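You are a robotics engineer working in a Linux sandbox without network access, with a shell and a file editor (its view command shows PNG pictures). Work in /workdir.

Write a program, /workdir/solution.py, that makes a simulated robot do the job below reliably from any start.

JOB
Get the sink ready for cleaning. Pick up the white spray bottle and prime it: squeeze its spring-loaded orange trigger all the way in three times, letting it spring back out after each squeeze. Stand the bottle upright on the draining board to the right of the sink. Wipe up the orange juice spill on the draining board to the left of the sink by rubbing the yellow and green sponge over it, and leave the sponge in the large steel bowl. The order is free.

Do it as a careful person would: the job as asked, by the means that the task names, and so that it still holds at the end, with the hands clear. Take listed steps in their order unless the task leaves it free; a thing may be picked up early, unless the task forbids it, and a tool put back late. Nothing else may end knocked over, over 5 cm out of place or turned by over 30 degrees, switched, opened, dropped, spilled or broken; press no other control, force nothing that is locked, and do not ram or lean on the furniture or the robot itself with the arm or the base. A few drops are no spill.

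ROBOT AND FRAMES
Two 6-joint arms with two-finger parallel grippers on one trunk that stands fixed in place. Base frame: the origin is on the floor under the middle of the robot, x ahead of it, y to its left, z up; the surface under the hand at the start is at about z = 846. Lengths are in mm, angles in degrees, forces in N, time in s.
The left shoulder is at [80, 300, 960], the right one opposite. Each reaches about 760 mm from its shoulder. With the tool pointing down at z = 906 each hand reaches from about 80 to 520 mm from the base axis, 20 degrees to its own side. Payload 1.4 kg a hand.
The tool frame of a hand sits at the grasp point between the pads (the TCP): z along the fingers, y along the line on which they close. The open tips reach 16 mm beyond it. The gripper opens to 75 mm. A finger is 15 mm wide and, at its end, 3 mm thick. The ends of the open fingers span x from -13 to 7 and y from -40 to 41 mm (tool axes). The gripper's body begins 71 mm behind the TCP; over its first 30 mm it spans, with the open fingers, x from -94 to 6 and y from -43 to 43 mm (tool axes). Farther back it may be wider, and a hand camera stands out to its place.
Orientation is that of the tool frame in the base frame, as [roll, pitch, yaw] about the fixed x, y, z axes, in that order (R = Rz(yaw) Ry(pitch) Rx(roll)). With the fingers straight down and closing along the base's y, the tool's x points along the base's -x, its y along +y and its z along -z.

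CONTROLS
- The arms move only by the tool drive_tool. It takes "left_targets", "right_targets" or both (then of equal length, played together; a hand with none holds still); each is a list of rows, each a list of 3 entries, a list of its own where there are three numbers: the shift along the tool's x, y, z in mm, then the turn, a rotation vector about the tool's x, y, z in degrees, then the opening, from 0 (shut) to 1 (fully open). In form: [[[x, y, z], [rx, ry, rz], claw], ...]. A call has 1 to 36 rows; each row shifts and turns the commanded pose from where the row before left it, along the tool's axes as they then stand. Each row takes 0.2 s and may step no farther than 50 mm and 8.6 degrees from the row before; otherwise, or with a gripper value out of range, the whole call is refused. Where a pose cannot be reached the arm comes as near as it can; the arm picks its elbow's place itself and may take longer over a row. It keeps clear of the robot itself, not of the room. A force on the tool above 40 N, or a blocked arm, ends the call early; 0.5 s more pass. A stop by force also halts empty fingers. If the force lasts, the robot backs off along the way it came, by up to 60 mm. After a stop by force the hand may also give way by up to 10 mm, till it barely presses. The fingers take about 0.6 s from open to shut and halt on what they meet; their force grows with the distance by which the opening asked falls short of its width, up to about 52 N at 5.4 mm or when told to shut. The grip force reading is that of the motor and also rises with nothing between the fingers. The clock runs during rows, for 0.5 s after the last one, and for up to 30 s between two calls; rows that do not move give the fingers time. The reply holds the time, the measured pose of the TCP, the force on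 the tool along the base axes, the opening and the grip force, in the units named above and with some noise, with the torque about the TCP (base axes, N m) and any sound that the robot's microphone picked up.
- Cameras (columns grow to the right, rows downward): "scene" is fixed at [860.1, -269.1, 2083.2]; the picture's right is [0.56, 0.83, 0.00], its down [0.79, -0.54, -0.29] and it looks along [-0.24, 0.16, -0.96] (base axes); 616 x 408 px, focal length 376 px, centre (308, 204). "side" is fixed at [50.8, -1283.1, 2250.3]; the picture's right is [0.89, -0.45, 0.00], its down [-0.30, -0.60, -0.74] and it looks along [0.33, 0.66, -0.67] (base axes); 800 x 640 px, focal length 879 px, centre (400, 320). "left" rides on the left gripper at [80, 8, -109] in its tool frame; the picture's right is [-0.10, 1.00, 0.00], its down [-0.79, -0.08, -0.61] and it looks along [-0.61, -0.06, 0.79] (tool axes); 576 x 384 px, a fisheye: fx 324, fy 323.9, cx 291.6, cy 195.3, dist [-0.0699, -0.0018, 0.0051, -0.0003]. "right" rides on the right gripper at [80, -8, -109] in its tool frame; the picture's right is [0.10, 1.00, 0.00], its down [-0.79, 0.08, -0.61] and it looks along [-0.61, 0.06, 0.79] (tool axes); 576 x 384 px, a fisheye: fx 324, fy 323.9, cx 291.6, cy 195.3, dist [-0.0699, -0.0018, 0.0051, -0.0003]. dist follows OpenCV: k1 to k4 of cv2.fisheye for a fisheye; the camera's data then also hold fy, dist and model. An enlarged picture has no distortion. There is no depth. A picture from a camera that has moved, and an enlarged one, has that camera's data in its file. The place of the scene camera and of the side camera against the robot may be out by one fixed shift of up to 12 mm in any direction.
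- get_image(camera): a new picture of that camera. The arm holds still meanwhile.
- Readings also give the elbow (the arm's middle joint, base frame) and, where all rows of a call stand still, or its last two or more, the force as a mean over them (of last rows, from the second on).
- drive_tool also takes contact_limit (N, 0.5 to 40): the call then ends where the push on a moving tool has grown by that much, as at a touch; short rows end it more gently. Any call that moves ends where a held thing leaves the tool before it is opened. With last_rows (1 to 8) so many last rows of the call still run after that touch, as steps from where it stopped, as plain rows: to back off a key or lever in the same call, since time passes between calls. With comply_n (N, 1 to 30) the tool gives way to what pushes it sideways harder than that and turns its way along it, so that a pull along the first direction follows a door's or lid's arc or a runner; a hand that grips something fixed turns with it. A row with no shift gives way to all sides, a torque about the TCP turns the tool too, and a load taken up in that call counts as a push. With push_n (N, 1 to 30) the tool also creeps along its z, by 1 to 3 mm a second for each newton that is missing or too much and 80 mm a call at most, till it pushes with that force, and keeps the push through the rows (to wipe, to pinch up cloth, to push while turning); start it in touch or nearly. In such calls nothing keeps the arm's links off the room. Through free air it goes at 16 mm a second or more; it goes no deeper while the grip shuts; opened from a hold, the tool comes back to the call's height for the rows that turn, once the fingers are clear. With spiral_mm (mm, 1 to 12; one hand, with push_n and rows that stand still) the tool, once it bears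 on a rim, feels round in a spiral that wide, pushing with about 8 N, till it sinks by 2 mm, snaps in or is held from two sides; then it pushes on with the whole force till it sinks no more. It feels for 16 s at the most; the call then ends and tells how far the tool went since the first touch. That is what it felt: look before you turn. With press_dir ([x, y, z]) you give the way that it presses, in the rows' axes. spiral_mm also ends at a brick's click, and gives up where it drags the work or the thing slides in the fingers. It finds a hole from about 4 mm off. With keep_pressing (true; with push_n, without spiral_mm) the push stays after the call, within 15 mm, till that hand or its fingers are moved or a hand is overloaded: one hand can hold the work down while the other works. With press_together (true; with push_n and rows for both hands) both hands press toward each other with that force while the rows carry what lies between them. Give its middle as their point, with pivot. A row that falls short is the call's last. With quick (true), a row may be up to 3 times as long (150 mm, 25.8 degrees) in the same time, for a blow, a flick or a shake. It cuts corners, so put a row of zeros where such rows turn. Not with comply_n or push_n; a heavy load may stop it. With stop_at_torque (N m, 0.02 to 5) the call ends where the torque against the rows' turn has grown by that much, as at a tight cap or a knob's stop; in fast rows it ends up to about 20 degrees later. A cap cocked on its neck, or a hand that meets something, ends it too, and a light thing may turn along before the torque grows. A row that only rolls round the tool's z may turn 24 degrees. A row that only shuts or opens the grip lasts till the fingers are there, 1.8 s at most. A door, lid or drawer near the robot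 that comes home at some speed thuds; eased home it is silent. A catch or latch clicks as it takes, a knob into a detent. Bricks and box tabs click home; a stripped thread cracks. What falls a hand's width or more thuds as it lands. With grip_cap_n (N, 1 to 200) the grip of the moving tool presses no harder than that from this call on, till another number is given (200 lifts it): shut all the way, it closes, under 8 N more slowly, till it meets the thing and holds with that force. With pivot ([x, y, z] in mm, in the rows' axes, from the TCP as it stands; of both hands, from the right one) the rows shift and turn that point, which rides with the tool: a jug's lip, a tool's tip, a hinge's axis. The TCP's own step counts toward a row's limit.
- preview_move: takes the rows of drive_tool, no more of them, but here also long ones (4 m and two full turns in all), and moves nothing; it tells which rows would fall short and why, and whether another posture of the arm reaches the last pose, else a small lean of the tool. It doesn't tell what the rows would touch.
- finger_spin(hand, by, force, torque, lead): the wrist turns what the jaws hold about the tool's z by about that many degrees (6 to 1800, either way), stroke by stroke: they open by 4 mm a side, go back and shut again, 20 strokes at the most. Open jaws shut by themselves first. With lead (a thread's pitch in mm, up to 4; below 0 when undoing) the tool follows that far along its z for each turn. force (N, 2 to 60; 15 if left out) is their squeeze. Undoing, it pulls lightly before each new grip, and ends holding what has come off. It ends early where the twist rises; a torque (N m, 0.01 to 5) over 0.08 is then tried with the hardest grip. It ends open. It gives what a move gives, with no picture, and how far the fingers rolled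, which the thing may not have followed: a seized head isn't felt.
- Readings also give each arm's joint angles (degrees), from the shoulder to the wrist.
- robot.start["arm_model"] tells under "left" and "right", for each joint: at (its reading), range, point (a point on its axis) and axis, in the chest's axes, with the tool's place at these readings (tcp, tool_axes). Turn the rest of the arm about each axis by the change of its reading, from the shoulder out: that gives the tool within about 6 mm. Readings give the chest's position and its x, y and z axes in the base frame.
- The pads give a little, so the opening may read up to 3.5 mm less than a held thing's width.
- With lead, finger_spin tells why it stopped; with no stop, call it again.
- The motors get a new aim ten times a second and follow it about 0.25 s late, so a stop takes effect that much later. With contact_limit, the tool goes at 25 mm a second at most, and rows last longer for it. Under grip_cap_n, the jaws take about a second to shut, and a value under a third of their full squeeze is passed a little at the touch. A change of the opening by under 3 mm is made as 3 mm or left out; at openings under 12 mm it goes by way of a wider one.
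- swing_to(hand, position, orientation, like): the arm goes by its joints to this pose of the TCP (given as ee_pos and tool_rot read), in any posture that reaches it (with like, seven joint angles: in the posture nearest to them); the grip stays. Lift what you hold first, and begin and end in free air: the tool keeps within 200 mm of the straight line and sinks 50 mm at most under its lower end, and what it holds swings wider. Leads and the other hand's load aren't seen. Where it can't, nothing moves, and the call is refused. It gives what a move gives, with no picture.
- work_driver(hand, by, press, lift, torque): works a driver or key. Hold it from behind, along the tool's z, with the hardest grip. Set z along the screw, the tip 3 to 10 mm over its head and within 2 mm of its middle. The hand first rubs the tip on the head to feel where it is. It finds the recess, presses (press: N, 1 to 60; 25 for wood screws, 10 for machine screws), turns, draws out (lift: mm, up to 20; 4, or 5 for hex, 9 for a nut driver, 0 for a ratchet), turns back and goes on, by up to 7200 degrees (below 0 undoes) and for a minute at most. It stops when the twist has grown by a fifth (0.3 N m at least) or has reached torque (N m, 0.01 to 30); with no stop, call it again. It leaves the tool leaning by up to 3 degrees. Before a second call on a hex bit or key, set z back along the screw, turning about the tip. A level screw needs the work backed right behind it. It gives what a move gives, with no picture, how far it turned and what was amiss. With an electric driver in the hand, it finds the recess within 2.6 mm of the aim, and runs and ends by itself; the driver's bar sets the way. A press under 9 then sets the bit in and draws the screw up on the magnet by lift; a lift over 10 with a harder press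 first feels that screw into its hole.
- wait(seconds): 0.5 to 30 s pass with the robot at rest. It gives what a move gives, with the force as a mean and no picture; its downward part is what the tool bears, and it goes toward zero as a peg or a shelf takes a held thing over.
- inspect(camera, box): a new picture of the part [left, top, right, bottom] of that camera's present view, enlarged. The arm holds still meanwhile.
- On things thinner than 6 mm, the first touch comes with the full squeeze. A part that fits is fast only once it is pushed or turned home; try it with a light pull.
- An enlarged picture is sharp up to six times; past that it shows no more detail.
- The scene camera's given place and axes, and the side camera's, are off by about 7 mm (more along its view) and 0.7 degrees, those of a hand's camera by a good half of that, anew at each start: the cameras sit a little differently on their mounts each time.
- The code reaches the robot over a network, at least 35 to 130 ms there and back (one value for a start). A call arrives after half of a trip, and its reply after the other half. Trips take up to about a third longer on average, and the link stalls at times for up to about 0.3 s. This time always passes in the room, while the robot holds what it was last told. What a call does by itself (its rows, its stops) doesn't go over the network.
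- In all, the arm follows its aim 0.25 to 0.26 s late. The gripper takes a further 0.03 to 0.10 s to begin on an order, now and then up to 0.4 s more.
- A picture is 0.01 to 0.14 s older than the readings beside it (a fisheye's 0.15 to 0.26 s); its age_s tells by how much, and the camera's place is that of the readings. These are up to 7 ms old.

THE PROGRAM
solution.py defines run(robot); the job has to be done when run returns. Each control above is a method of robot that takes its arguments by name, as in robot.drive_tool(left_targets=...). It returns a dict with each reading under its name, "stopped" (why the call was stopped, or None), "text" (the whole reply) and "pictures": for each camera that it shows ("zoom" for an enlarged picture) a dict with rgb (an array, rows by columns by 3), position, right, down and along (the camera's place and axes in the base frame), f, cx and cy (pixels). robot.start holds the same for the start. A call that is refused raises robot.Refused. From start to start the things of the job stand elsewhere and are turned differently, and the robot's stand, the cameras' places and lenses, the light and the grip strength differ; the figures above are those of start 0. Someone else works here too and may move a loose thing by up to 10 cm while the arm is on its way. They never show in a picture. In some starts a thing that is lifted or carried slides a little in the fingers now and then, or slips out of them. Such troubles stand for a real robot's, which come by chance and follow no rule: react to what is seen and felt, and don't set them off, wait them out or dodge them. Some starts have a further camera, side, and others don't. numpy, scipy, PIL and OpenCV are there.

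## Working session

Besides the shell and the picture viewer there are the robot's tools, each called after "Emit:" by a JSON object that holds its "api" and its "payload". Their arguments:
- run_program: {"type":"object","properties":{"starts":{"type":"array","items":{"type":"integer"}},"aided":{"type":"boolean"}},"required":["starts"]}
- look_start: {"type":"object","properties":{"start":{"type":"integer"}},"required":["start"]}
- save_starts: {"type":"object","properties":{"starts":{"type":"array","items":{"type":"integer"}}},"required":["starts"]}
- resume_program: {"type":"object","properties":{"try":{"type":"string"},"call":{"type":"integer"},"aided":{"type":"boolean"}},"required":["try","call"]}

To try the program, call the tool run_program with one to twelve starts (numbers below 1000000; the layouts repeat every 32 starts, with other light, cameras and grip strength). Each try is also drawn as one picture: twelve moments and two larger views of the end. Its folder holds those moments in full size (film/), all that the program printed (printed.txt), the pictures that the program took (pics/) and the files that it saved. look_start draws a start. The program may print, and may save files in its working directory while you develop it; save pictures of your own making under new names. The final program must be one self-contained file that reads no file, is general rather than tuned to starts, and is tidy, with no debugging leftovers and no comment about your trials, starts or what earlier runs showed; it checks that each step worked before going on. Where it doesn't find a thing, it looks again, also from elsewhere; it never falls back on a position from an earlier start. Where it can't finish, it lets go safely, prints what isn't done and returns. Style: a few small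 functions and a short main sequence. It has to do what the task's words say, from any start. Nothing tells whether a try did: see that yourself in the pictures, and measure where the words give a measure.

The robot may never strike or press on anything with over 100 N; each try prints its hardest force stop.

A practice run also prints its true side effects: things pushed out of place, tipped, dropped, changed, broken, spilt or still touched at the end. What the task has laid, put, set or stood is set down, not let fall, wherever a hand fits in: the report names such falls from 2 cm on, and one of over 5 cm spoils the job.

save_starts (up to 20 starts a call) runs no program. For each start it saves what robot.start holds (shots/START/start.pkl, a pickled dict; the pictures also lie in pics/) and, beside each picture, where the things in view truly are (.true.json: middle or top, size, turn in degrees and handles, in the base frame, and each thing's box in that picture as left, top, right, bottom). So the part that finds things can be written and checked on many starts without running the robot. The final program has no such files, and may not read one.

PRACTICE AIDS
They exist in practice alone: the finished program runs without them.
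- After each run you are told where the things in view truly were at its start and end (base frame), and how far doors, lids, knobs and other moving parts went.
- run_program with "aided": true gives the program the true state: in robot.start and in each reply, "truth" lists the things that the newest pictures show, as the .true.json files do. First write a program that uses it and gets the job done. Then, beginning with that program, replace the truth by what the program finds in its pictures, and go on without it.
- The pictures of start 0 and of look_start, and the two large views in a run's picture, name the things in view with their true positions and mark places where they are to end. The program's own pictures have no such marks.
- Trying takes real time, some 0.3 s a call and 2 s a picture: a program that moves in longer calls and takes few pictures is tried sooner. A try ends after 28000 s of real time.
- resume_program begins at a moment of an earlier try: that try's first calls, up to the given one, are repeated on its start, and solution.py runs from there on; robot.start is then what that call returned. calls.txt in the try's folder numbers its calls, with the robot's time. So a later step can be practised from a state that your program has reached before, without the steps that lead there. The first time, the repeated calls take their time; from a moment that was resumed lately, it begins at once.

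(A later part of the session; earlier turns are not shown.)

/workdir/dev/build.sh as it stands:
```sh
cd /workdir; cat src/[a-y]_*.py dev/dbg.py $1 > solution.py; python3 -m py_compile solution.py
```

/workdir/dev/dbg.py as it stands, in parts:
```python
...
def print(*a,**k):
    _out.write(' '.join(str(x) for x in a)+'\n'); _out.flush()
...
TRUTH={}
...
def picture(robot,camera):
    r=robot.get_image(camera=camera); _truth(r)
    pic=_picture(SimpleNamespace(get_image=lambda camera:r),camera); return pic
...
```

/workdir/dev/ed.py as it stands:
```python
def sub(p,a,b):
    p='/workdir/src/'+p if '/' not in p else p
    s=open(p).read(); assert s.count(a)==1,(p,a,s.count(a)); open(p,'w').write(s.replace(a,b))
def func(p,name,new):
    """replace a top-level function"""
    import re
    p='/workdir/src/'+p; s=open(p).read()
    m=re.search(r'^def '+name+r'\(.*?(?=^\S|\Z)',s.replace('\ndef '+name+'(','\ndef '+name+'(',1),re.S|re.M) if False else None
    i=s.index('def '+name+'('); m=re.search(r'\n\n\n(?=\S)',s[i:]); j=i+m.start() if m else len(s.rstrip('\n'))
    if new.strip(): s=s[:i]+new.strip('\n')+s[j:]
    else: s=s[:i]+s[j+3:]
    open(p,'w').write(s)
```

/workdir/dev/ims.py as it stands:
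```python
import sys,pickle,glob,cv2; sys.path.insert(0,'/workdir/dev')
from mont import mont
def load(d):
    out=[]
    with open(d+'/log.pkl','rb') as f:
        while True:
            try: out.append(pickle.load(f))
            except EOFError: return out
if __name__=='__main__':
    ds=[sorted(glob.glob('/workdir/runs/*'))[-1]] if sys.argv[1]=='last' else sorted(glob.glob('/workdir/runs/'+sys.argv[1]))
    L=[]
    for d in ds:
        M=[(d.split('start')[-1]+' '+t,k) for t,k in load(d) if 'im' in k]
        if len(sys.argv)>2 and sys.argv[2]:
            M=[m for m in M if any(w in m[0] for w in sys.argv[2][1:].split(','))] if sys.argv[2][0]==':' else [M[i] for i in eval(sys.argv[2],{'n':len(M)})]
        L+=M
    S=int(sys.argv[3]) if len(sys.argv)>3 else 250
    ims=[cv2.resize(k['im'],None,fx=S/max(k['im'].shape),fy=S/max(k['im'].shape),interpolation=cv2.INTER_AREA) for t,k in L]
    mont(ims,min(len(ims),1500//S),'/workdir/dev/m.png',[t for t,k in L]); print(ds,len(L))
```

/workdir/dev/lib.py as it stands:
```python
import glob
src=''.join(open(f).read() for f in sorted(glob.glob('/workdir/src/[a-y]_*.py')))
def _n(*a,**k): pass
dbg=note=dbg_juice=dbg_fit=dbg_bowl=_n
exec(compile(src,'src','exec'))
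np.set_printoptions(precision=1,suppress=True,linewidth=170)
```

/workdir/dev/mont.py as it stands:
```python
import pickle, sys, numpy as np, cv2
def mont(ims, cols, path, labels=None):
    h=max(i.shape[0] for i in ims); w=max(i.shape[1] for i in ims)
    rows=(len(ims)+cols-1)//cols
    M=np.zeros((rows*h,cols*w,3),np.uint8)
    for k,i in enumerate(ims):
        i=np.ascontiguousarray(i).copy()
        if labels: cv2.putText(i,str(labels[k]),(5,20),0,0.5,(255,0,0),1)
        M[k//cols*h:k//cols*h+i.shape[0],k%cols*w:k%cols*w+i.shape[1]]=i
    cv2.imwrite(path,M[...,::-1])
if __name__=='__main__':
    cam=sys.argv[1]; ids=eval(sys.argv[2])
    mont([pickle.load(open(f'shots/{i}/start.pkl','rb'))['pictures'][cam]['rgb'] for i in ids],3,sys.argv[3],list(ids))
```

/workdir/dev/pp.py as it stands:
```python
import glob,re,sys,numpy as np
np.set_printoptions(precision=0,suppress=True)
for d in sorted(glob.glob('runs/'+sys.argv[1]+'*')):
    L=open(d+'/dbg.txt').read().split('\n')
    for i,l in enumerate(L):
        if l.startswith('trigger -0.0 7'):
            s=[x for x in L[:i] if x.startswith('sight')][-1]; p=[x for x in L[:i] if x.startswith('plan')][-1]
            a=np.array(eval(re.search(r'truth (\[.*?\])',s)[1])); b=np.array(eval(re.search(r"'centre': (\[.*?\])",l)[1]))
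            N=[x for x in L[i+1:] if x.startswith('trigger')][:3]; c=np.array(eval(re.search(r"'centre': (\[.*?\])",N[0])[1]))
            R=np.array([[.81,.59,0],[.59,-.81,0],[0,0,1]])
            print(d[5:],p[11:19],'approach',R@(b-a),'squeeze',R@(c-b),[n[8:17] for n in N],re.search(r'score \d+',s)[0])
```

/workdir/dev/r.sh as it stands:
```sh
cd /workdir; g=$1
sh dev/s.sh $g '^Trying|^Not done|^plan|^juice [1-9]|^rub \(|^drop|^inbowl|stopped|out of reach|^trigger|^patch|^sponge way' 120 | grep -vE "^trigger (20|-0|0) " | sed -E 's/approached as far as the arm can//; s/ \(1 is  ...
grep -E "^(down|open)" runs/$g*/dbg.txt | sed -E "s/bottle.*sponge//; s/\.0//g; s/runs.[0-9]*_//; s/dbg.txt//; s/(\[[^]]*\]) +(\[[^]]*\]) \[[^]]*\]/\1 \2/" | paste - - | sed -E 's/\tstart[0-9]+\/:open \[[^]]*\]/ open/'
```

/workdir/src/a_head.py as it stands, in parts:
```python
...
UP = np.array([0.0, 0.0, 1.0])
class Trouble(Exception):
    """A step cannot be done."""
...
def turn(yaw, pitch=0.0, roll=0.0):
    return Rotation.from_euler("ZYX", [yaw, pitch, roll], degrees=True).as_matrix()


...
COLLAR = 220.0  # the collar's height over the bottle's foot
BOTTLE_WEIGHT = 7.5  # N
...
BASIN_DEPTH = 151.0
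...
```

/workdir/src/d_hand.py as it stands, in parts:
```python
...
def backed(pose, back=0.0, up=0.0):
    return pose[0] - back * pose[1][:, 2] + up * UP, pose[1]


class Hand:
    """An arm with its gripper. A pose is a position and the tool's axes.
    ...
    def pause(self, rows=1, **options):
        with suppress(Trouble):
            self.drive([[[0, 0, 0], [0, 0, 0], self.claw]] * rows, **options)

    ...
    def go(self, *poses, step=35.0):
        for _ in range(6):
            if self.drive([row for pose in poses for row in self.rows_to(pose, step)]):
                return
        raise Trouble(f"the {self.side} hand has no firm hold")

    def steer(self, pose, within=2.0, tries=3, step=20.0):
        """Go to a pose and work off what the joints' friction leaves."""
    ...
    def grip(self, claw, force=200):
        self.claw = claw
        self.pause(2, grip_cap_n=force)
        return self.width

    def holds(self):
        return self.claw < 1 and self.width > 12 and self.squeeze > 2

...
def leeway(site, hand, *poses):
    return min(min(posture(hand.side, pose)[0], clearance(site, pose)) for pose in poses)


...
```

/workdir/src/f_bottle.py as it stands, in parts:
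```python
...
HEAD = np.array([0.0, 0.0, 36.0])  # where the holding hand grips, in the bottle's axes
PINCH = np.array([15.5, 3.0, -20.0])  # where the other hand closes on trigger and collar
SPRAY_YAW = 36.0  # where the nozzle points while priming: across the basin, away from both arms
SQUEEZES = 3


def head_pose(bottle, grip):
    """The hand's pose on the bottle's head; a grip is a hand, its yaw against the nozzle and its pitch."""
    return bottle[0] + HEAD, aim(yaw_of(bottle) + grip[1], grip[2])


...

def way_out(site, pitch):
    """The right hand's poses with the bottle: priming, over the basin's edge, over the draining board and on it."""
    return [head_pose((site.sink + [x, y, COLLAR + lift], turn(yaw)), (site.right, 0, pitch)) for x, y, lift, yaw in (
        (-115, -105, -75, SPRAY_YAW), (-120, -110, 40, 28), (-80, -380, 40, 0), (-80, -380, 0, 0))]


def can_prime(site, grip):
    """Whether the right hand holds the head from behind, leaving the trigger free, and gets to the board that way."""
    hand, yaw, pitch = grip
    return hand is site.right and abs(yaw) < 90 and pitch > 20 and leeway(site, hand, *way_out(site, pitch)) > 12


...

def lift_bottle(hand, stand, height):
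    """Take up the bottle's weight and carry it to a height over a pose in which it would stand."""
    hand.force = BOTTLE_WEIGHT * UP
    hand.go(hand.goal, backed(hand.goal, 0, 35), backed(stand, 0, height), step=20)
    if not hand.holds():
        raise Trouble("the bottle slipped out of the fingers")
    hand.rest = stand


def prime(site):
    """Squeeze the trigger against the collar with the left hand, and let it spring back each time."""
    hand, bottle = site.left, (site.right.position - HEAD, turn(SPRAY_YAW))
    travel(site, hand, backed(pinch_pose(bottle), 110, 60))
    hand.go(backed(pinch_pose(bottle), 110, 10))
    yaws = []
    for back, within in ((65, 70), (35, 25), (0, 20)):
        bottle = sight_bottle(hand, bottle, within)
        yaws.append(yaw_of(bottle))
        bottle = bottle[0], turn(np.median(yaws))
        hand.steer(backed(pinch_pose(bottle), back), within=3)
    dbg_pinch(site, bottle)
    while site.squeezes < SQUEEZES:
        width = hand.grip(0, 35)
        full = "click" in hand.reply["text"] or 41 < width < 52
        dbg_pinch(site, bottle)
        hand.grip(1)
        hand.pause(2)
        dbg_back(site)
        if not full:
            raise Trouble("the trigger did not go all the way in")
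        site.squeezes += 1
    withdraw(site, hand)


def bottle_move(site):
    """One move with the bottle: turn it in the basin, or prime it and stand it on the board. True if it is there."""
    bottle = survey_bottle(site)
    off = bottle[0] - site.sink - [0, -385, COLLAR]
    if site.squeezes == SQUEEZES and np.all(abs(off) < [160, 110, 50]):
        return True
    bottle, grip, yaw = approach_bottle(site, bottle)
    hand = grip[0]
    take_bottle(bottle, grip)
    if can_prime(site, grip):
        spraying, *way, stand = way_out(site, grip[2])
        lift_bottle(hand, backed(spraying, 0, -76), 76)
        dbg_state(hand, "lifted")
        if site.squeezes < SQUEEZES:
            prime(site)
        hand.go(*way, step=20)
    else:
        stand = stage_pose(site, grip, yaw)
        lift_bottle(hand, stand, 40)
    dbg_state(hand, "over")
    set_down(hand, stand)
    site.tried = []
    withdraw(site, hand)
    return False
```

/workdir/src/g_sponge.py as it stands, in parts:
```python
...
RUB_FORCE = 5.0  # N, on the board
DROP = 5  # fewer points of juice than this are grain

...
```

```bash
cd /workdir && awk '/^Trying/{n++} n>=1 && n<3' runs/028_start142/dbg.txt | sed -E 's/ +/ /g' | cut -c1-200 | head -40; grep -n "" runs/028_start142/calls.txt | sed -n '28,36p' | cut -c1-260; ls runs/028_start142/film; cat runs/028_start142/printed.txt | head
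```

```text
Trying again: stopped in row 8 (left hand): the held thing left the tool.
 l t74.5 n2 p[ 572.3 -9.4 1049.1] e[-2.3 25.2 -7.1] lag[0. 0.1 0. ] [0. 0. 0.] w74.7 g0.1 f[ 0.1 0.5 -0.2] {'grip_cap_n': 200} 
 l t75.9 n4 p[ 503.1 -9.2 1080.3] e[-2.5 25.2 -7. ] lag[-3.1 2.8 2.8] [ 0.2 -0. -0. ] w74.7 g0.2 f[ 5.8 -3.7 2.1] 
 l t76.9 n2 p[ 500.2 -6.5 1120.4] e[-2.6 24.9 -7.3] lag[-0.2 0.1 -2.3] [0.3 0.3 0.3] w74.7 g0.0 f[-4.5 7. -6.5] 
 l t80.0 n12 p[ 283.6 297.9 1043.7] e[-0.3 59.6 -0.5] lag[-3.6 2.1 -3.7] [0.3 0.4 0.5] w74.7 g0.0 f[ 2.7 -2. 3. ] 
 r t81.8 n2 p[ 282.7 -302.3 1039.5] e[-0.4 59.8 -0.3] lag[0. 0. 0.] [0. 0. 0.] w75.0 g0.0 f[0.5 0.4 0.2] {'grip_cap_n': 200} 
 l t83.8 n6 p[ 393.8 161.5 1068.5] e[-27.4 56.3 -0.1] lag[ 0.2 -3.5 -1.5] [-0.6 -0.3 0.1] w74.7 g0.0 f[-4.7 1.7 -4. ] 
survey left score 2010 [564.5 -16.5 916. ] yaw -170.0 in tool [-108.7 -79.8 256.6] truth [556.0, -2.0, 832.0] 9.0 0
plan left (180, 30) 84.0 27.152387128516914
 l t95.8 n8 p[ 454.8 -32.8 1032.4] e[ 9.3 30.3 -0.4] lag[-1.2 -3.3 -3. ] [ 0.7 -0.3 0.4] w74.7 g0.1 f[-4.5 8. -3.7] 
 l t96.8 n2 p[454.8 -33.6 990.9] e[ 9.4 29.8 -0.6] lag[-1.2 -2.5 -6.4] [0.6 0.2 0.6] w74.7 g0.1 f[ 2.8 -3.3 3. ] 
sight left score 1809 [564.6 -3.5 910.3] yaw -172.2 in tool [ 12.6 11.3 138.1] truth [556.0, -2.0, 832.0] 9.0 0
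plan left (180, 30) 84.0 29.80367142546551
 l t105.3 n3 p[492.5 -10.8 976.1] e[ 7.7 29.7 -0.6] lag[-0.8 -2.7 -8.5] [0.1 0.3 0.6] w74.7 g0.0 f[-1.4 -0.6 2.4] 
 l t106.3 n1 p[492.3 -11.7 968.4] e[ 7.8 29.9 -0.1] lag[-1.3 -4. -7.6] [0.1 0.3 0.6] w74.7 g0.2 f[-5.6 5.6 -1.5] 
sight left score 1877 [564.3 -2.3 912.3] yaw -171.8 in tool [12.2 0.1 91.5] truth [556.0, -2.0, 832.0] 9.0 0
 l t111.7 n2 p[526.7 -7.7 954.3] e[ 8. 30.3 0.4] lag[ 2.6 -1.7 -2.8] [ 0.2 -0.1 0.1] w74.7 g0.1 f[-7.3 8.3 -1.7] 
 l t112.5 n1 p[530.4 -9.1 958.4] e[ 8.1 30. -0.1] lag[ 1.6 0.1 -3.7] [0.3 0. 0.2] w74.7 g0.0 f[-4.2 5.3 -1.4] 
sight left score 2042 [564.1 -0.2 913.6] yaw -171.8 in tool [21.5 4.2 52.4] truth [556.0, -2.0, 832.0] 9.0 0
 l t117.7 n2 p[562.8 -0.9 948.9] e[ 8.6 29.9 0. ] lag[ 3.3 -1.1 -2.9] [-0.2 0.1 0.1] w74.7 g0.0 f[-7.7 5.3 -0.8] 
sight left score 2584 [562.7 0.1 915.5] yaw -172.1 in tool [29.1 1.1 16.7] truth [556.0, -2.0, 832.0] 9.0 0
 l t122.9 n1 p[563.8 -0.7 950. ] e[ 8.5 29.8 0.2] lag[ 0.9 -1. -2.2] [-0.4 0.2 -0.1] w74.7 g0.1 f[-1.9 1.6 0.1] 
 l t123.7 n1 p[563.3 -2. 950. ] e[ 7.9 30.1 -0.1] lag[ 0.5 1. -1. ] [-0.3 0.1 0. ] w74.7 g0.0 f[ 1.8 -1.7 -0.1] 
 l t128.6 n2 p[564. -2. 950.1] e[ 7.8 30. 0. ] lag[-0.2 1. -1.1] [-0.2 0.2 -0.1] w23.9 g11.7 f[ 1.5 -3. 0.7] {'grip_cap_n': 12} 
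 l t129.6 n2 p[564.1 -1.9 950.2] e[ 7.8 30. 0. ] lag[-0.3 0.9 -1.2] [-0.2 0.2 -0.1] w23.9 g54.9 f[ 1.3 -2.4 1. ] {'grip_cap_n': 200} 
 l t136.3 n30 p[497.4 -11.2 993. ] e[-96.5 30.4 -0.3] lag[ 3.9 -11.1 43.8] [ 0.9 -6.3 6.8] w23.9 g54.8 f[-12.3 3.1 -10.6] 
over [497.4 -11.2 993. ] bottle [[496.0, -3.0, 870.0], -96.0, 3] sponge [400.0, 509.0, 863.0] [850.0, 876.0, 850.0, 850.0] bowl [[675.0, 471.0, 919.0], 0]
 l t137.3 n1 p[497.4 -11.2 993.2] e[-96.5 30.4 -0.3] lag[ 3.9 -11.1 43.6] [ 0.9 -6.3 6.8] w23.9 g54.9 f[ -7.8 2.3 -10.3] 
 l t140.1 n11 p[498.2 -12.4 955.1] e[-96.5 29.6 -0.6] lag[ 0.8 0.4 -3.1] [0.5 0.4 0.6] w23.9 g55.0 f[ 2.5 -0.1 1.1] 
landed [498.2 -12.4 955.1] bottle [[498.0, -5.0, 833.0], -95.0, 2] sponge [400.0, 509.0, 863.0] [850.0, 876.0, 850.0, 850.0] bowl [[675.0, 471.0, 919.0], 0]
 l t141.1 n1 p[498.1 -12.5 955.4] e[-96.3 29.6 -0.5] lag[ 0.1 0.1 -2.3] [0.3 0.4 0.5] w23.9 g55.1 f[ 4.5 -0.9 1. ] 
stood [498.1 -12.5 955.4] bottle [[498.0, -5.0, 833.0], -95.0, 2] sponge [400.0, 509.0, 863.0] [850.0, 876.0, 850.0, 850.0] bowl [[675.0, 471.0, 919.0], 0]
 l t143.1 n2 p[498.3 -12.1 955.2] e[-96.4 29.6 -0.6] lag[-0.1 -0.3 -2.1] [0.4 0.4 0.6] w74.7 g0.1 f[ 4.2 -0.7 1.3] {'grip_cap_n': 200} 
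 l t144.5 n4 p[505.3 57.7 992.2] e[-96.1 30.4 -0.3] lag[ 0.1 -1.2 0.9] [ 0.1 -0.4 0.3] w74.7 g0.0 f[-7.4 0.2 -3.3] 
 l t145.3 n1 p[ 505.9 57. 1034.2] e[-95.4 30.2 1.1] lag[-0.5 -0.5 -6.1] [-0.6 -0.2 -1.1] w74.7 g0.0 f[-6.3 0. -0.7] 
 l t149.2 n16 p[ 282.4 299.5 1040.5] e[-0.6 59.6 0. ] lag[-2.4 0.5 -0.5] [ 0.6 0.4 -0. ] w74.7 g0.1 f[ 2.7 -0.7 3.3] 
 r t151.6 n8 p[ 389.8 -83.6 1047.5] e[31.4 56.4 -0. ] lag[ 4.2 1.6 -0.5] [ 0.6 -0.4 0. ] w75.0 g0.1 f[-4.9 -4.2 -5. ] 
survey right score 1338 [512.9 -0.4 916. ] yaw 86.6 in tool [-50.7 7.1 191.7] truth [499.0, -1.0, 832.0] -95.0 0
plan right (0, 40) 36.0 21.62782661518213
 r t169.6 n10 p[ 506.4 -99.6 1042.8] e[85.9 40.4 -1. ] lag[ 0.6 -0.2 -4.1] [ 0.7 -0.4 1. ] w75.0 g0.1 f[-8.4 0. -3.1] 
28:28 58.9 s drive_tool
29:29 59.7 s drive_tool
30:30 59.8 s get_image
31:31 63.4 s drive_tool
32:32 64.2 s drive_tool
33:33 68.4 s drive_tool
34:34 69.4 s drive_tool
35:35 72.1 s drive_tool
36:36 72.2 s inspect
00_0s.png
01_37s.png
02_60s.png
03_80s.png
04_118s.png
05_152s.png
06_199s.png
07_264s.png
08_355s.png
09_428s.png
10_552s.png
11_665s.png
```

View /workdir/runs/028_start142/film.png

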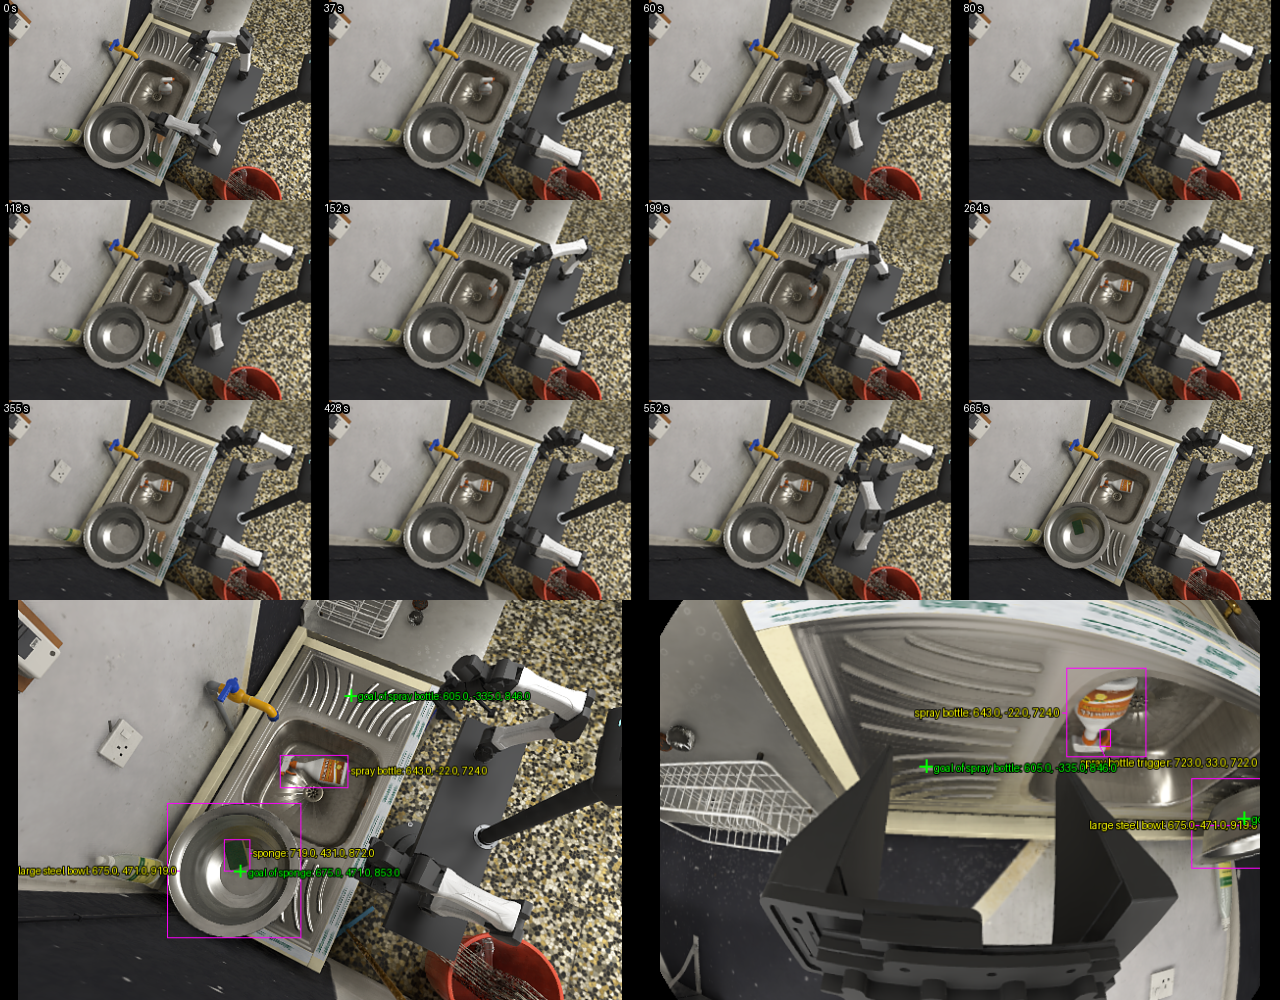

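```bash
cd /workdir && awk '/ r t169.6/{p=1} p' runs/028_start142/dbg.txt | sed -E 's/ +/ /g' | cut -c1-260 | head -26
```

```text
 r t169.6 n10 p[ 506.4 -99.6 1042.8] e[85.9 40.4 -1. ] lag[ 0.6 -0.2 -4.1] [ 0.7 -0.4 1. ] w75.0 g0.1 f[-8.4 0. -3.1] 
 r t170.7 n2 p[507.9 -99.6 988.8] e[87.1 40.8 0.9] lag[-0.9 -0.2 4.9] [-0.5 -0.8 -0.9] w75.0 g0.0 f[6.6 1.5 2.3] 
sight right score 620 [500. -0.5 908.1] yaw 86.2 in tool [ -2.7 12.8 127.2] truth [499.0, -1.0, 832.0] -95.0 0
plan right (0, 40) 36.0 29.28942138805528
 r t178.5 n3 p[496.4 -65.8 966.5] e[86.9 40.1 0.9] lag[-0.7 0.3 4.9] [-0.8 -0.1 -0.9] w75.0 g0.1 f[12.1 0.9 1.5] 
sight right score 635 [500.6 0.9 908. ] yaw 86.2 in tool [ 1.7 -0.9 88.6] truth [499.0, -1.0, 832.0] -95.0 0
 r t183.4 n2 p[496.1 -30.5 960.5] e[86.4 39.8 0.1] lag[ 2.4 0.9 -3.6] [-0.2 0.2 -0.1] w75.0 g0.0 f[-7.1 -2.1 -1.8] 
sight right score 534 [502.1 0.8 908. ] yaw 86.0 in tool [20.3 -4.3 57.8] truth [499.0, -1.0, 832.0] -95.0 0
 r t188.3 n2 p[499.6 -1. 946.1] e[86.6 40. 0.3] lag[ 2.5 1.8 -2.1] [-0.6 0. -0.3] w75.0 g0.1 f[-9.8 -5. -2.3] 
sight right score 521 [502.6 -0. 909.1] yaw 86.1 in tool [29.8 -0.3 24.5] truth [499.0, -1.0, 832.0] -95.0 0
 r t192.8 n1 p[502.5 -0.2 947.5] e[86. 39.6 -0.2] lag[ 0.1 0.2 -2.4] [0.1 0.4 0.2] w75.0 g0.1 f[-3.3 -1.8 -1.2] 
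 r t193.6 n1 p[502.2 0.2 946.9] e[86. 39.8 -0.2] lag[ 0.5 -0.1 -3.7] [0.2 0.5 0.3] w75.0 g0.2 f[-0.9 -1. -0.1] 
 r t198.0 n2 p[502.7 -0.2 945. ] e[86.1 40.1 0.3] lag[-0. 0.3 -1.8] [ 0.1 0.2 -0.1] w24.2 g15.6 f[2.1 0.9 0.8] {'grip_cap_n': 12} 
 r t199.0 n2 p[502.5 0.4 945. ] e[86.3 40.2 0.6] lag[ 0.2 -0.3 -1.8] [-0.1 0.1 -0.5] w23.9 g55.2 f[-5.1 -1.6 0. ] {'grip_cap_n': 200} 
 r t203.0 n17 p[ 503.4 -36.7 1079.4] e[43.4 29. -3.9] lag[0. 0. 0.] [0. 0. 0.] w0.0 g39.2 f[-0.1 0.9 0.6] ['stopped in row 15 (right hand): the held thing left the tool; the commanded pose is now the measured one']
Trying again: stopped in row 15 (right hand): the held thing left the tool.
 l t204.9 n2 p[ 281.3 299.9 1039.4] e[-0.5 59.8 0. ] lag[0. 0. 0.] [0. 0. 0.] w74.7 g0.1 f[-0.1 0.2 -0.4] {'grip_cap_n': 200} 
 r t207.2 n2 p[ 503.4 -36.6 1079.4] e[43.3 29. -3.9] lag[ 0. -0.1 0.1] [0. 0. 0.] w74.4 g0.0 f[ 0.5 -0.8 0.7] {'grip_cap_n': 200} 
 r t208.6 n4 p[ 456.1 -81.1 1119.4] e[42.9 28.5 -4.1] lag[-3.6 -3.6 -1.2] [0.4 0.4 0.2] w74.4 g0.0 f[3.3 2.4 2.2] 
 r t209.6 n2 p[ 451.4 -84.5 1156.1] e[42.9 28.4 -4. ] lag[ 1.1 -0.2 -2.9] [0.4 0.5 0.1] w74.4 g0.3 f[-5. -1.4 -4.5] 
 r t212.4 n10 p[ 280.4 -298.2 1041.5] e[ 0.6 59.5 0.5] lag[-0.4 -1.8 -1.5] [-0.6 0.5 -0.5] w74.4 g0.1 f[3. 2. 2.9] 
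 l t214.3 n6 p[ 392. 159.4 1067.4] e[-27. 56.3 0.3] lag[ 2. -1.4 -0.5] [-1. -0.3 -0.3] w74.7 g0.0 f[-4.3 2.3 -3.8] 
survey left none
 l t227.3 n6 p[ 281.5 300.2 1042.6] e[-0.3 59.5 -0.5] lag[-1.5 -0.2 -2.6] [0.3 0.5 0.5] w74.7 g0.0 f[ 2.9 -1.6 3.9] 
 r t229.6 n8 p[ 392.1 -84. 1047.4] e[31.5 56.3 -0.1] lag[ 1.9 2. -0.5] [ 0.5 -0.3 0.1] w74.4 g0.2 f[0. 0.2 1.8] 
survey right score 371 [529.2 -90. 916. ] yaw 165.0 in tool [-21.4 -76.8 172.4] truth [643.0, -22.0, 724.0] -78.0 91
```

```bash
cd /workdir && python3 - <<'E'
import sys; sys.path.insert(0,'dev')
from ed import *
func('f_bottle.py','lift_bottle','''def carry_bottle(hand, stand):
    """Take up the bottle's weight and carry it low over the basin's floor to above a pose in which it would stand."""
    hand.force = BOTTLE_WEIGHT * UP
    hand.go(hand.goal, backed(hand.goal, 0, 35), backed(stand, 0, 35), step=20)
    if not hand.holds():
        raise Trouble("the bottle slipped out of the fingers")
    hand.rest = stand
''')
sub('f_bottle.py','''        lift_bottle(hand, backed(spraying, 0, -76), 76)
''','''        carry_bottle(hand, backed(spraying, 0, SPRAY_LIFT * -1))
        hand.go(spraying, step=20)
''')
sub('f_bottle.py','SPRAY_LIFT * -1','-SPRAY_LIFT')
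sub('f_bottle.py','lift_bottle(hand, stand, 40)','carry_bottle(hand, stand)')
sub('f_bottle.py','SQUEEZES = 3\n','SPRAY_LIFT = 76.0  # how high over the basin\'s floor the bottle is primed\nSQUEEZES = 3\n')
func('f_bottle.py','way_out','''def way_out(site, pitch):
    """The right hand's poses with the bottle: priming, over the basin's edge, over the draining board and on it."""
    stations = ((-115, -105, SPRAY_LIFT - BASIN_DEPTH, SPRAY_YAW),
                (-120, -110, 40, 28), (-80, -380, 40, 0), (-80, -380, 0, 0))
    return [head_pose((site.sink + [x, y, COLLAR + z], turn(yaw)), (site.right, 0, pitch)) for x, y, z, yaw in stations]
''')
E
cat > dev/t1.py <<'E'
import sys; sys.path.insert(0,'/workdir/dev')
from lib import *
for S in ([605,-50],[605,100],[655,-50],[655,100]):
    site=SimpleNamespace(sink=np.r_[S,846.],right=SimpleNamespace(side='right')); site.bowl=site.sink+[70,421,145]
    print(S,[(p,can_prime(site,(site.right,0,p)),round(leeway(site,site.right,backed(way_out(site,p)[0],0,-41))),round(leeway(site,site.right,backed(way_out(site,p)[0],0,-76)))) for p in (22,30,35,40,45)])
E
python3 dev/t1.py; sh dev/r.sh 028 | grep -v start142 | sed -E 's/drop \[[^|]*\|//; s/plan [^|]*\|//g' | cut -c1-300; sh dev/final.sh; sh dev/build.sh
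```

```text
[605, -50] [(22, np.True_, 37, 32), (30, np.True_, 46, 40), (35, np.True_, 52, 46), (40, np.True_, 58, 52), (45, np.False_, 60, 58)]
[605, 100] [(22, np.True_, 51, 45), (30, np.True_, 60, 55), (35, np.True_, 67, 61), (40, np.True_, 69, 68), (45, np.False_, 60, 67)]
[655, -50] [(22, np.True_, 49, 44), (30, np.True_, 53, 53), (35, np.True_, 55, 55), (40, np.False_, 57, 57), (45, np.False_, 58, 59)]
[655, 100] [(22, np.True_, 62, 45), (30, np.True_, 70, 66), (35, np.False_, 70, 70), (40, np.False_, 64, 71), (45, np.False_, 52, 62)]

runs/028_start128|sponge way 16 54 -14 0 45|juice 2772|juice 3492|rub (10, 20) 15.8|patch [ 0. -3. 0. 0. 0.] 0.5 0.4|inbowl 10952|
runs/028_start129|sponge way 87 54 -14 0 37|juice 1520|juice 3464|rub (0, 20) 18.6|patch [ 0. -3. 0. 0. 0.] 0.5 0.4|inbowl 8796|
runs/028_start131|sponge way 73 48 -14 -6 13|juice 2720|juice 3864|rub (10, 20) 20.0|patch [ 0. -3. 0. 0. 0.] 0.5 0.4|inbowl 8144|
runs/028_start136|sponge way 95 54 -14 -6 17|juice 1780|juice 3576|rub (0, 20) 26.3|patch [0. 0. 0. 0. 0.] 0.5 0.3|inbowl 6820|
runs/028_start143| l t41.1 ['left hand out of reach, : row 10 (row 10: joint 4 at its end (1 is at the sho|trigger 12.6 57.6 |trigger 13 57.5 |sponge way 8 54 -14 0 53|juice 1448|juice 3608|rub (20, 20) 18.5|patch [0. 0. 0. 0. 0.] 0.5 0.4|inbowl 9196|
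runs/028_start144|sponge way -10 54 -14 0 33|juice 2904|juice 3484|rub (0, 20) 25.0|patch [0. 0. 0. 0. 0.] 0.5 0.3|inbowl 7372|
runs/028_start145|sponge way 105 54 -14 -6 24|juice 2932|juice 3604|rub (20, 35) 17.1|patch [ 0. -3. 0. 0. 0.] 0.5 0.4|inbowl 8792|
runs/028_start147| r t72.6 ['stopped in row 7 (right hand): the held thing left the tool|Trying again: stopped in row 7 (right hand): the held thing left the tool.|sponge way 95 54 -14 0 32|juice 2580|juice 3780|rub (10, 20) 17.4|juice 16|patch [ 3. -3. 0. 0. 0.] 0.6 0.4|inbowl 7668|
runs/028_start148|sponge way -11 54 -14 0 46|juice 2224|juice 3588|rub (10, 35) 16.6|juice 236|juice 64|rub (0, 20) 18.7|patch [ 0. -6. 0. 0. 0.] 0.5 0.3|inbowl 9804|
start128/:down [767.5 432.  904.1] [787, 430, 891] bowl [[725, 421, 919], 0] open [794, 449, 875] bowl [[725, 421, 919], 0]
start129/:down [709.2 364.5 892.2] [726, 373, 881] bowl [[675, 371, 919], 0] open [732, 366, 871] bowl [[675, 371, 919], 0]
start131/:down [705.4 436.  894.2] [723, 441, 877] bowl [[675, 421, 919], 0] open [723, 428, 870] bowl [[675, 421, 919], 0]
start136/:down [741.5 509.2 904.7] [745, 503, 908] bowl [[725, 521, 919], 0] open [768, 521, 867] bowl [[725, 521, 919], 0]
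start143/:down [698.8 445.7 902.1] [718, 433, 891] bowl [[670, 477, 919], 0] open [719, 445, 873] bowl [[670, 477, 919], 0]
start144/:down [719.4 517.8 902.5] [726, 540, 901] bowl [[675, 521, 919], 0] open [745, 530, 874] bowl [[675, 521, 919], 0]
start145/:down [698.3 438.7 895.5] [715, 423, 877] bowl [[675, 471, 919], 0] open [717, 426, 873] bowl [[675, 471, 919], 0]
start147/:down [756.6 487.4 911.3] [772, 480, 907] bowl [[725, 471, 919], 0] open [784, 497, 872] bowl [[725, 471, 919], 0]
start148/:down [770.6 431.6 904.5] [776, 391, 883] bowl [[725, 421, 919], 0] open [761, 396, 882] bowl [[725, 421, 919], 0]
1084 lines
```

```bash
cd /workdir && grep -nE "^trigger|^back|grip_cap_n': 35|^Trying|^plan|^lifted" runs/028_start143/dbg.txt | sed -E "s/ +/ /g; s/\{'name.*'centre': (\[[^]]*\]).*'yaw': ([-0-9.]+).*'tilt': ([0-9.]+).*/\1 \2 \3/" | cut -c1-220; python3 dev/pp.py 028;  python3 dev/ims.py '028_start143' ':pinch' 370
```

```text
12:plan left (168, 30) 84.0 14.04593623324699
17:plan left (168, 30) 84.0 12.570088490324835
41:plan right (0, 35) 36.0 24.645219725073822
46:plan right (0, 35) 36.0 24.961621577064953
59:lifted [ 490.1 -36.1 1022.9] bottle [[483.0, -44.0, 891.0], -145.0, 4] sponge [394.0, 462.0, 863.0] [863.0, 850.0, 850.0, 850.0] bowl [[670.0, 477.0, 919.0], 0]
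68:trigger -0.0 75.0 [482.0, -45.0, 891.0] -145.0 4
69: l t177.1 n2 p[498. -42.4 957.4] e[-68.4 6.4 -1.1] lag[ 2.1 2.4 -1.4] [ 0.8 -0.4 1.1] w54.7 g31.8 f[-3.2 4.6 0.9] {'grip_cap_n': 35} ['heard: click']
70:trigger 20.0 54.6 [485.0, -44.0, 892.0] -145.0 3
73:back -0.0 74.6
74: l t182.1 n2 p[499.2 -42.9 957.9] e[-68.1 6.3 -0.3] lag[ 0.9 2.9 -1.9] [ 0.6 -0.3 0.3] w57.6 g35.5 f[-2.6 2.2 0.7] {'grip_cap_n': 35} ['heard: click']
75:trigger 12.6 57.6 [485.0, -44.0, 892.0] -145.0 3
78:back -0.0 74.6
79: l t187.1 n2 p[499.1 -42.8 957.7] e[-68.2 6.4 -0.2] lag[ 1. 2.8 -1.7] [ 0.7 -0.4 0.2] w57.5 g35.2 f[-1.6 2.4 0.4] {'grip_cap_n': 35} ['heard: click']
80:trigger 13.0 57.5 [485.0, -44.0, 892.0] -145.0 3
83:back -0.0 75.0
028_start128 (0, 35)  approach [-0.  2.  0.] squeeze [1. 2. 1.] ['20.0 53.2', '20.0 53.5', '20.0 53.5'] score 1259
028_start129 (0, 40)  approach [-1.  7.  1.] squeeze [2. 0. 1.] ['20.0 52.3', '20.0 51.7', '20.0 51.7'] score 1190
028_start131 (0, 30)  approach [-1.  2.  0.] squeeze [2. 2. 0.] ['20.0 53.0', '20.0 52.8', '20.0 52.7'] score 1112
028_start136 (-12, 30 approach [0. 1. 0.] squeeze [1. 1. 1.] ['20.0 53.6', '20.0 53.6', '20.0 53.6'] score 1247
028_start143 (0, 35)  approach [-1.  1.  0.] squeeze [3. 1. 1.] ['20.0 54.6', '12.6 57.6', '13.0 57.5'] score 1211
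028_start144 (-12, 40 approach [-0.  4.  0.] squeeze [2. 2. 1.] ['20.0 52.8', '20.0 52.8', '20.0 52.5'] score 1296
028_start145 (0, 40)  approach [-1.  5.  0.] squeeze [2. 0. 1.] ['20.0 52.4', '20.0 52.4', '20.0 52.4'] score 1298
028_start147 (-12, 30 approach [-1.  3.  0.] squeeze [2. 2. 1.] ['20.0 54.5', '20.0 54.3', '20.0 54.0'] score 1059
028_start148 (0, 35)  approach [-2.  5.  0.] squeeze [3. 1. 2.] ['20.0 51.5', '20.0 51.3', '20.0 51.1'] score 1241
['/workdir/runs/028_start143'] 4
```

View /workdir/dev/m.png

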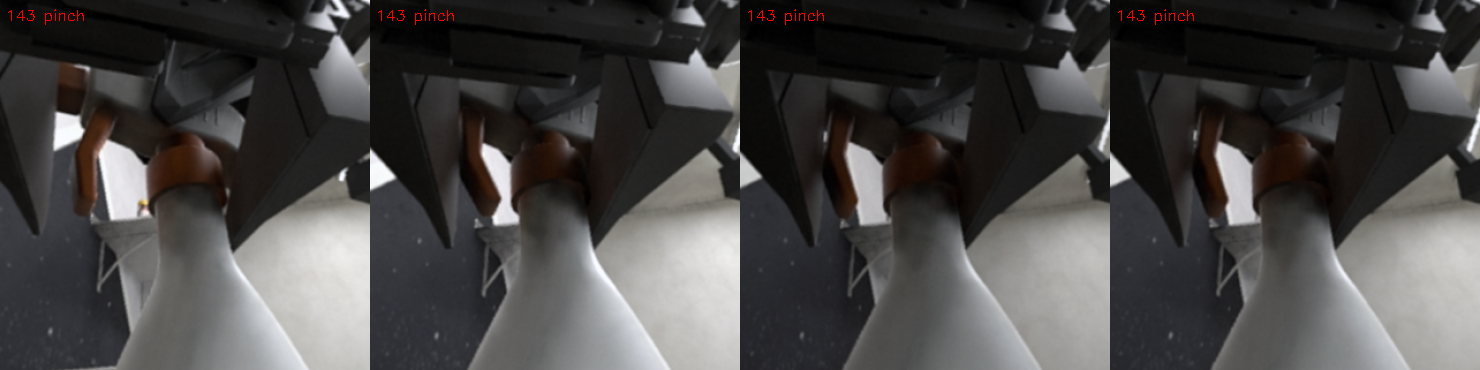

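```bash
cd /workdir && grep -nE " 17[0-9]\.[0-9] s| 16[6-9]\.[0-9] s" runs/028_start143/calls.txt; cat > dev/x_pinch.py <<'E'
def run(robot):
    h=Hand(robot,'left'); h.pause(); base=h.pose; out=[]
    for dz,dd in ((0,0),(3,0),(3,4),(-4,0),(-4,4),(-4,-4),(-8,0),(-8,-4)):
        h.steer((base[0]+dz*UP+dd*base[1][:,2],base[1]),within=1)
        row=[]
        for F in (20,35,200):
            w=h.grip(0,F); picture(robot,'left'); row.append((F,w,TRUTH['spray bottle trigger']['now'],'c'*('click' in h.reply['text'])))
        b=TRUTH['spray bottle']
        h.grip(1); h.pause(2); picture(robot,'left')
        print('TEST',dz,dd,row,b['centre'],b['yaw'],b['tilt'],'back',TRUTH['spray bottle trigger']['now'])
E
sh dev/build.sh dev/x_pinch.py
```

```text
78:78 169.5 s drive_tool
79:79 170.3 s drive_tool
80:80 170.4 s get_image
81:81 174.3 s drive_tool
82:82 175.1 s drive_tool
83:83 175.2 s get_image
84:84 177.1 s drive_tool
85:85 177.9 s drive_tool
86:86 178.0 s get_image
87:87 179.3 s drive_tool
```

Emit:
{"api": "resume_program", "payload": {"try": "028_start143", "call": 82, "aided": true}}

```text
start 143: the program ran to its end; ended at 255 s after 95 calls; force stops 0; side effects: spray is still touched; sponge was laid on the spill, not wiped over it; picture: runs/029_start143/film.png
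truly, at the start (base frame, mm): spray bottle middle [499.0, 104.0, 832.0], turned 52.0 degrees; spray bottle trigger middle [477.0, 75.0, 922.0], turned to -0.0 degrees (shut 0.0, open 20.0); right draining board top [605.0, -335.0, 846.0], turned -90.0 degrees; sponge middle [394.0, 462.0, 863.0]; large steel bowl middle [670.0, 477.0, 919.0], turned 92.0 degrees; black cupboard door middle [321.0, 331.0, 473.0], turned to 0.0 degrees (shut 0.0, open 92.0); white cupboard door middle [321.0, -211.0, 473.0], turned to 0.0 degrees (shut 0.0, open 110.0)
truly, at the end (base frame, mm): spray bottle middle [485.0, -41.0, 893.0], turned -145.0 degrees; spray bottle trigger middle [517.0, -22.0, 983.0], turned to -0.0 degrees (shut 0.0, open 20.0); right draining board top [605.0, -335.0, 846.0], turned -90.0 degrees; sponge middle [394.0, 462.0, 863.0]; large steel bowl middle [670.0, 477.0, 919.0], turned 92.0 degrees; tap lever middle [865.0, 38.0, 1234.0], turned to 0.0 degrees (shut 0.0, open 90.0)
truly, parts that move: spray bottle trigger turns from 0 (shut) to 20 (open) degrees: -0 at the start, -0 to 20 on the way, -0 at the end; black cupboard door turns from 0 (shut) to 92 (open) degrees: 0 at the start, 0 to 0 on the way, 0 at the end; white cupboard door turns from 0 (shut) to 110 (open) degrees: 0 at the start, 0 to 0 on the way, 0 at the end; stop cock turns from 0 (shut) to 90 (open) degrees: 90 at the start, 90 to 90 on the way, 90 at the end; tap lever turns from 0 (shut) to 90 (open) degrees: 0 at the start, 0 to 0 on the way, 0 at the end
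```

```bash
cd /workdir && grep TEST runs/029_start143/dbg.txt; grep -E "grip_cap_n': 200" runs/029_start143/dbg.txt | cut -c1-130 | head -4
```

```text
TEST 0 0 [(20, 58.2, 11.7, 'c'), (35, 54.5, 20.0, ''), (200, 54.2, 20.0, '')] [486.0, -44.0, 893.0] -145.0 3 back -0.0
TEST 3 0 [(20, 57.9, 12.5, 'c'), (35, 57.1, 14.0, ''), (200, 53.7, 20.0, '')] [486.0, -42.0, 893.0] -144.0 2 back -0.0
TEST 3 4 [(20, 57.2, 13.2, 'c'), (35, 56.7, 14.4, ''), (200, 53.6, 20.0, '')] [489.0, -43.0, 894.0] -145.0 2 back -0.0
TEST -4 0 [(20, 58.2, 12.2, 'c'), (35, 54.9, 20.0, ''), (200, 54.3, 20.0, '')] [488.0, -43.0, 894.0] -145.0 2 back -0.0
TEST -4 4 [(20, 57.3, 12.7, 'c'), (35, 54.0, 20.0, ''), (200, 53.7, 20.0, '')] [487.0, -43.0, 893.0] -145.0 2 back -0.0
TEST -4 -4 [(20, 53.7, 20.0, 'c'), (35, 52.9, 20.0, ''), (200, 52.3, 20.0, '')] [487.0, -42.0, 893.0] -145.0 2 back -0.0
TEST -8 0 [(20, 54.3, 20.0, 'c'), (35, 52.6, 20.0, ''), (200, 52.3, 20.0, '')] [488.0, -41.0, 894.0] -145.0 2 back -0.0
TEST -8 -4 [(20, 51.0, 20.0, 'c'), (35, 50.4, 20.0, ''), (200, 50.1, 20.0, '')] [487.0, -40.0, 894.0] -145.0 2 back -0.0
  l t182.0 n2 p[498.2 -42.4 957.3] e[-68.4   6.4  -1.3] lag[3.7 2.9 1.3] [ 0.8 -0.4  2.4] w54.2 g58.5 f[-2.9  2.   0.9] {'grip_cap
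  l t183.4 n2 p[502.9 -40.2 958.7] e[-67.5   6.1   0.4] lag[-1.   0.7 -0.1] [-0.1 -0.1  0.8] w75.0 g0.0 f[-2.9  2.   2.2] {'grip_c
  l t191.8 n2 p[498.1 -41.7 957.2] e[-68.6   6.6  -1.3] lag[3.2 4.3 9.9] [ 0.9 -1.1  3.3] w53.7 g59.5 f[ 2.6 -0.1 -0.2] {'grip_cap
  l t193.2 n2 p[502.3 -39.3 958.2] e[-67.8   6.4   0.8] lag[-1.   1.9  8.9] [ 0.1 -0.9  1.2] w74.8 g0.2 f[ 1.5  0.1 -0.3] {'grip_c
```

```bash
cd /workdir && python3 - <<'E'
import sys; sys.path.insert(0,'dev')
from ed import *
sub('f_bottle.py','PINCH = np.array([15.5, 3.0, -20.0])  # where the other hand closes on trigger and collar','PINCH = np.array([15.5, 3.0, -25.0])  # where the other hand closes on trigger and neck')
sub('f_bottle.py','''        width = hand.grip(0, 35)
        full = "click" in hand.reply["text"] or 41 < width < 52
''','''        width = hand.grip(0, 50)
        full = 40 < width < (56 if "click" in hand.reply["text"] else 53)  # it clicks well before its stop
''')
sub('f_bottle.py','Squeeze the trigger against the collar with','Squeeze the trigger toward the neck with')
sub('g_sponge.py','DROP = 5 ','DROP = 4 ')
E
sh dev/final.sh; sh dev/build.sh; grep -h "^juice" runs/02[5678]*/dbg.txt | awk '{print $2}' | awk '$1<400' | sort -n | uniq -c | tr '\n' ';'
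```

```text
1084 lines
     81 0;      1 16;      2 24;      1 48;      1 60;      1 64;      2 68;      1 92;      1 156;      1 236;
```

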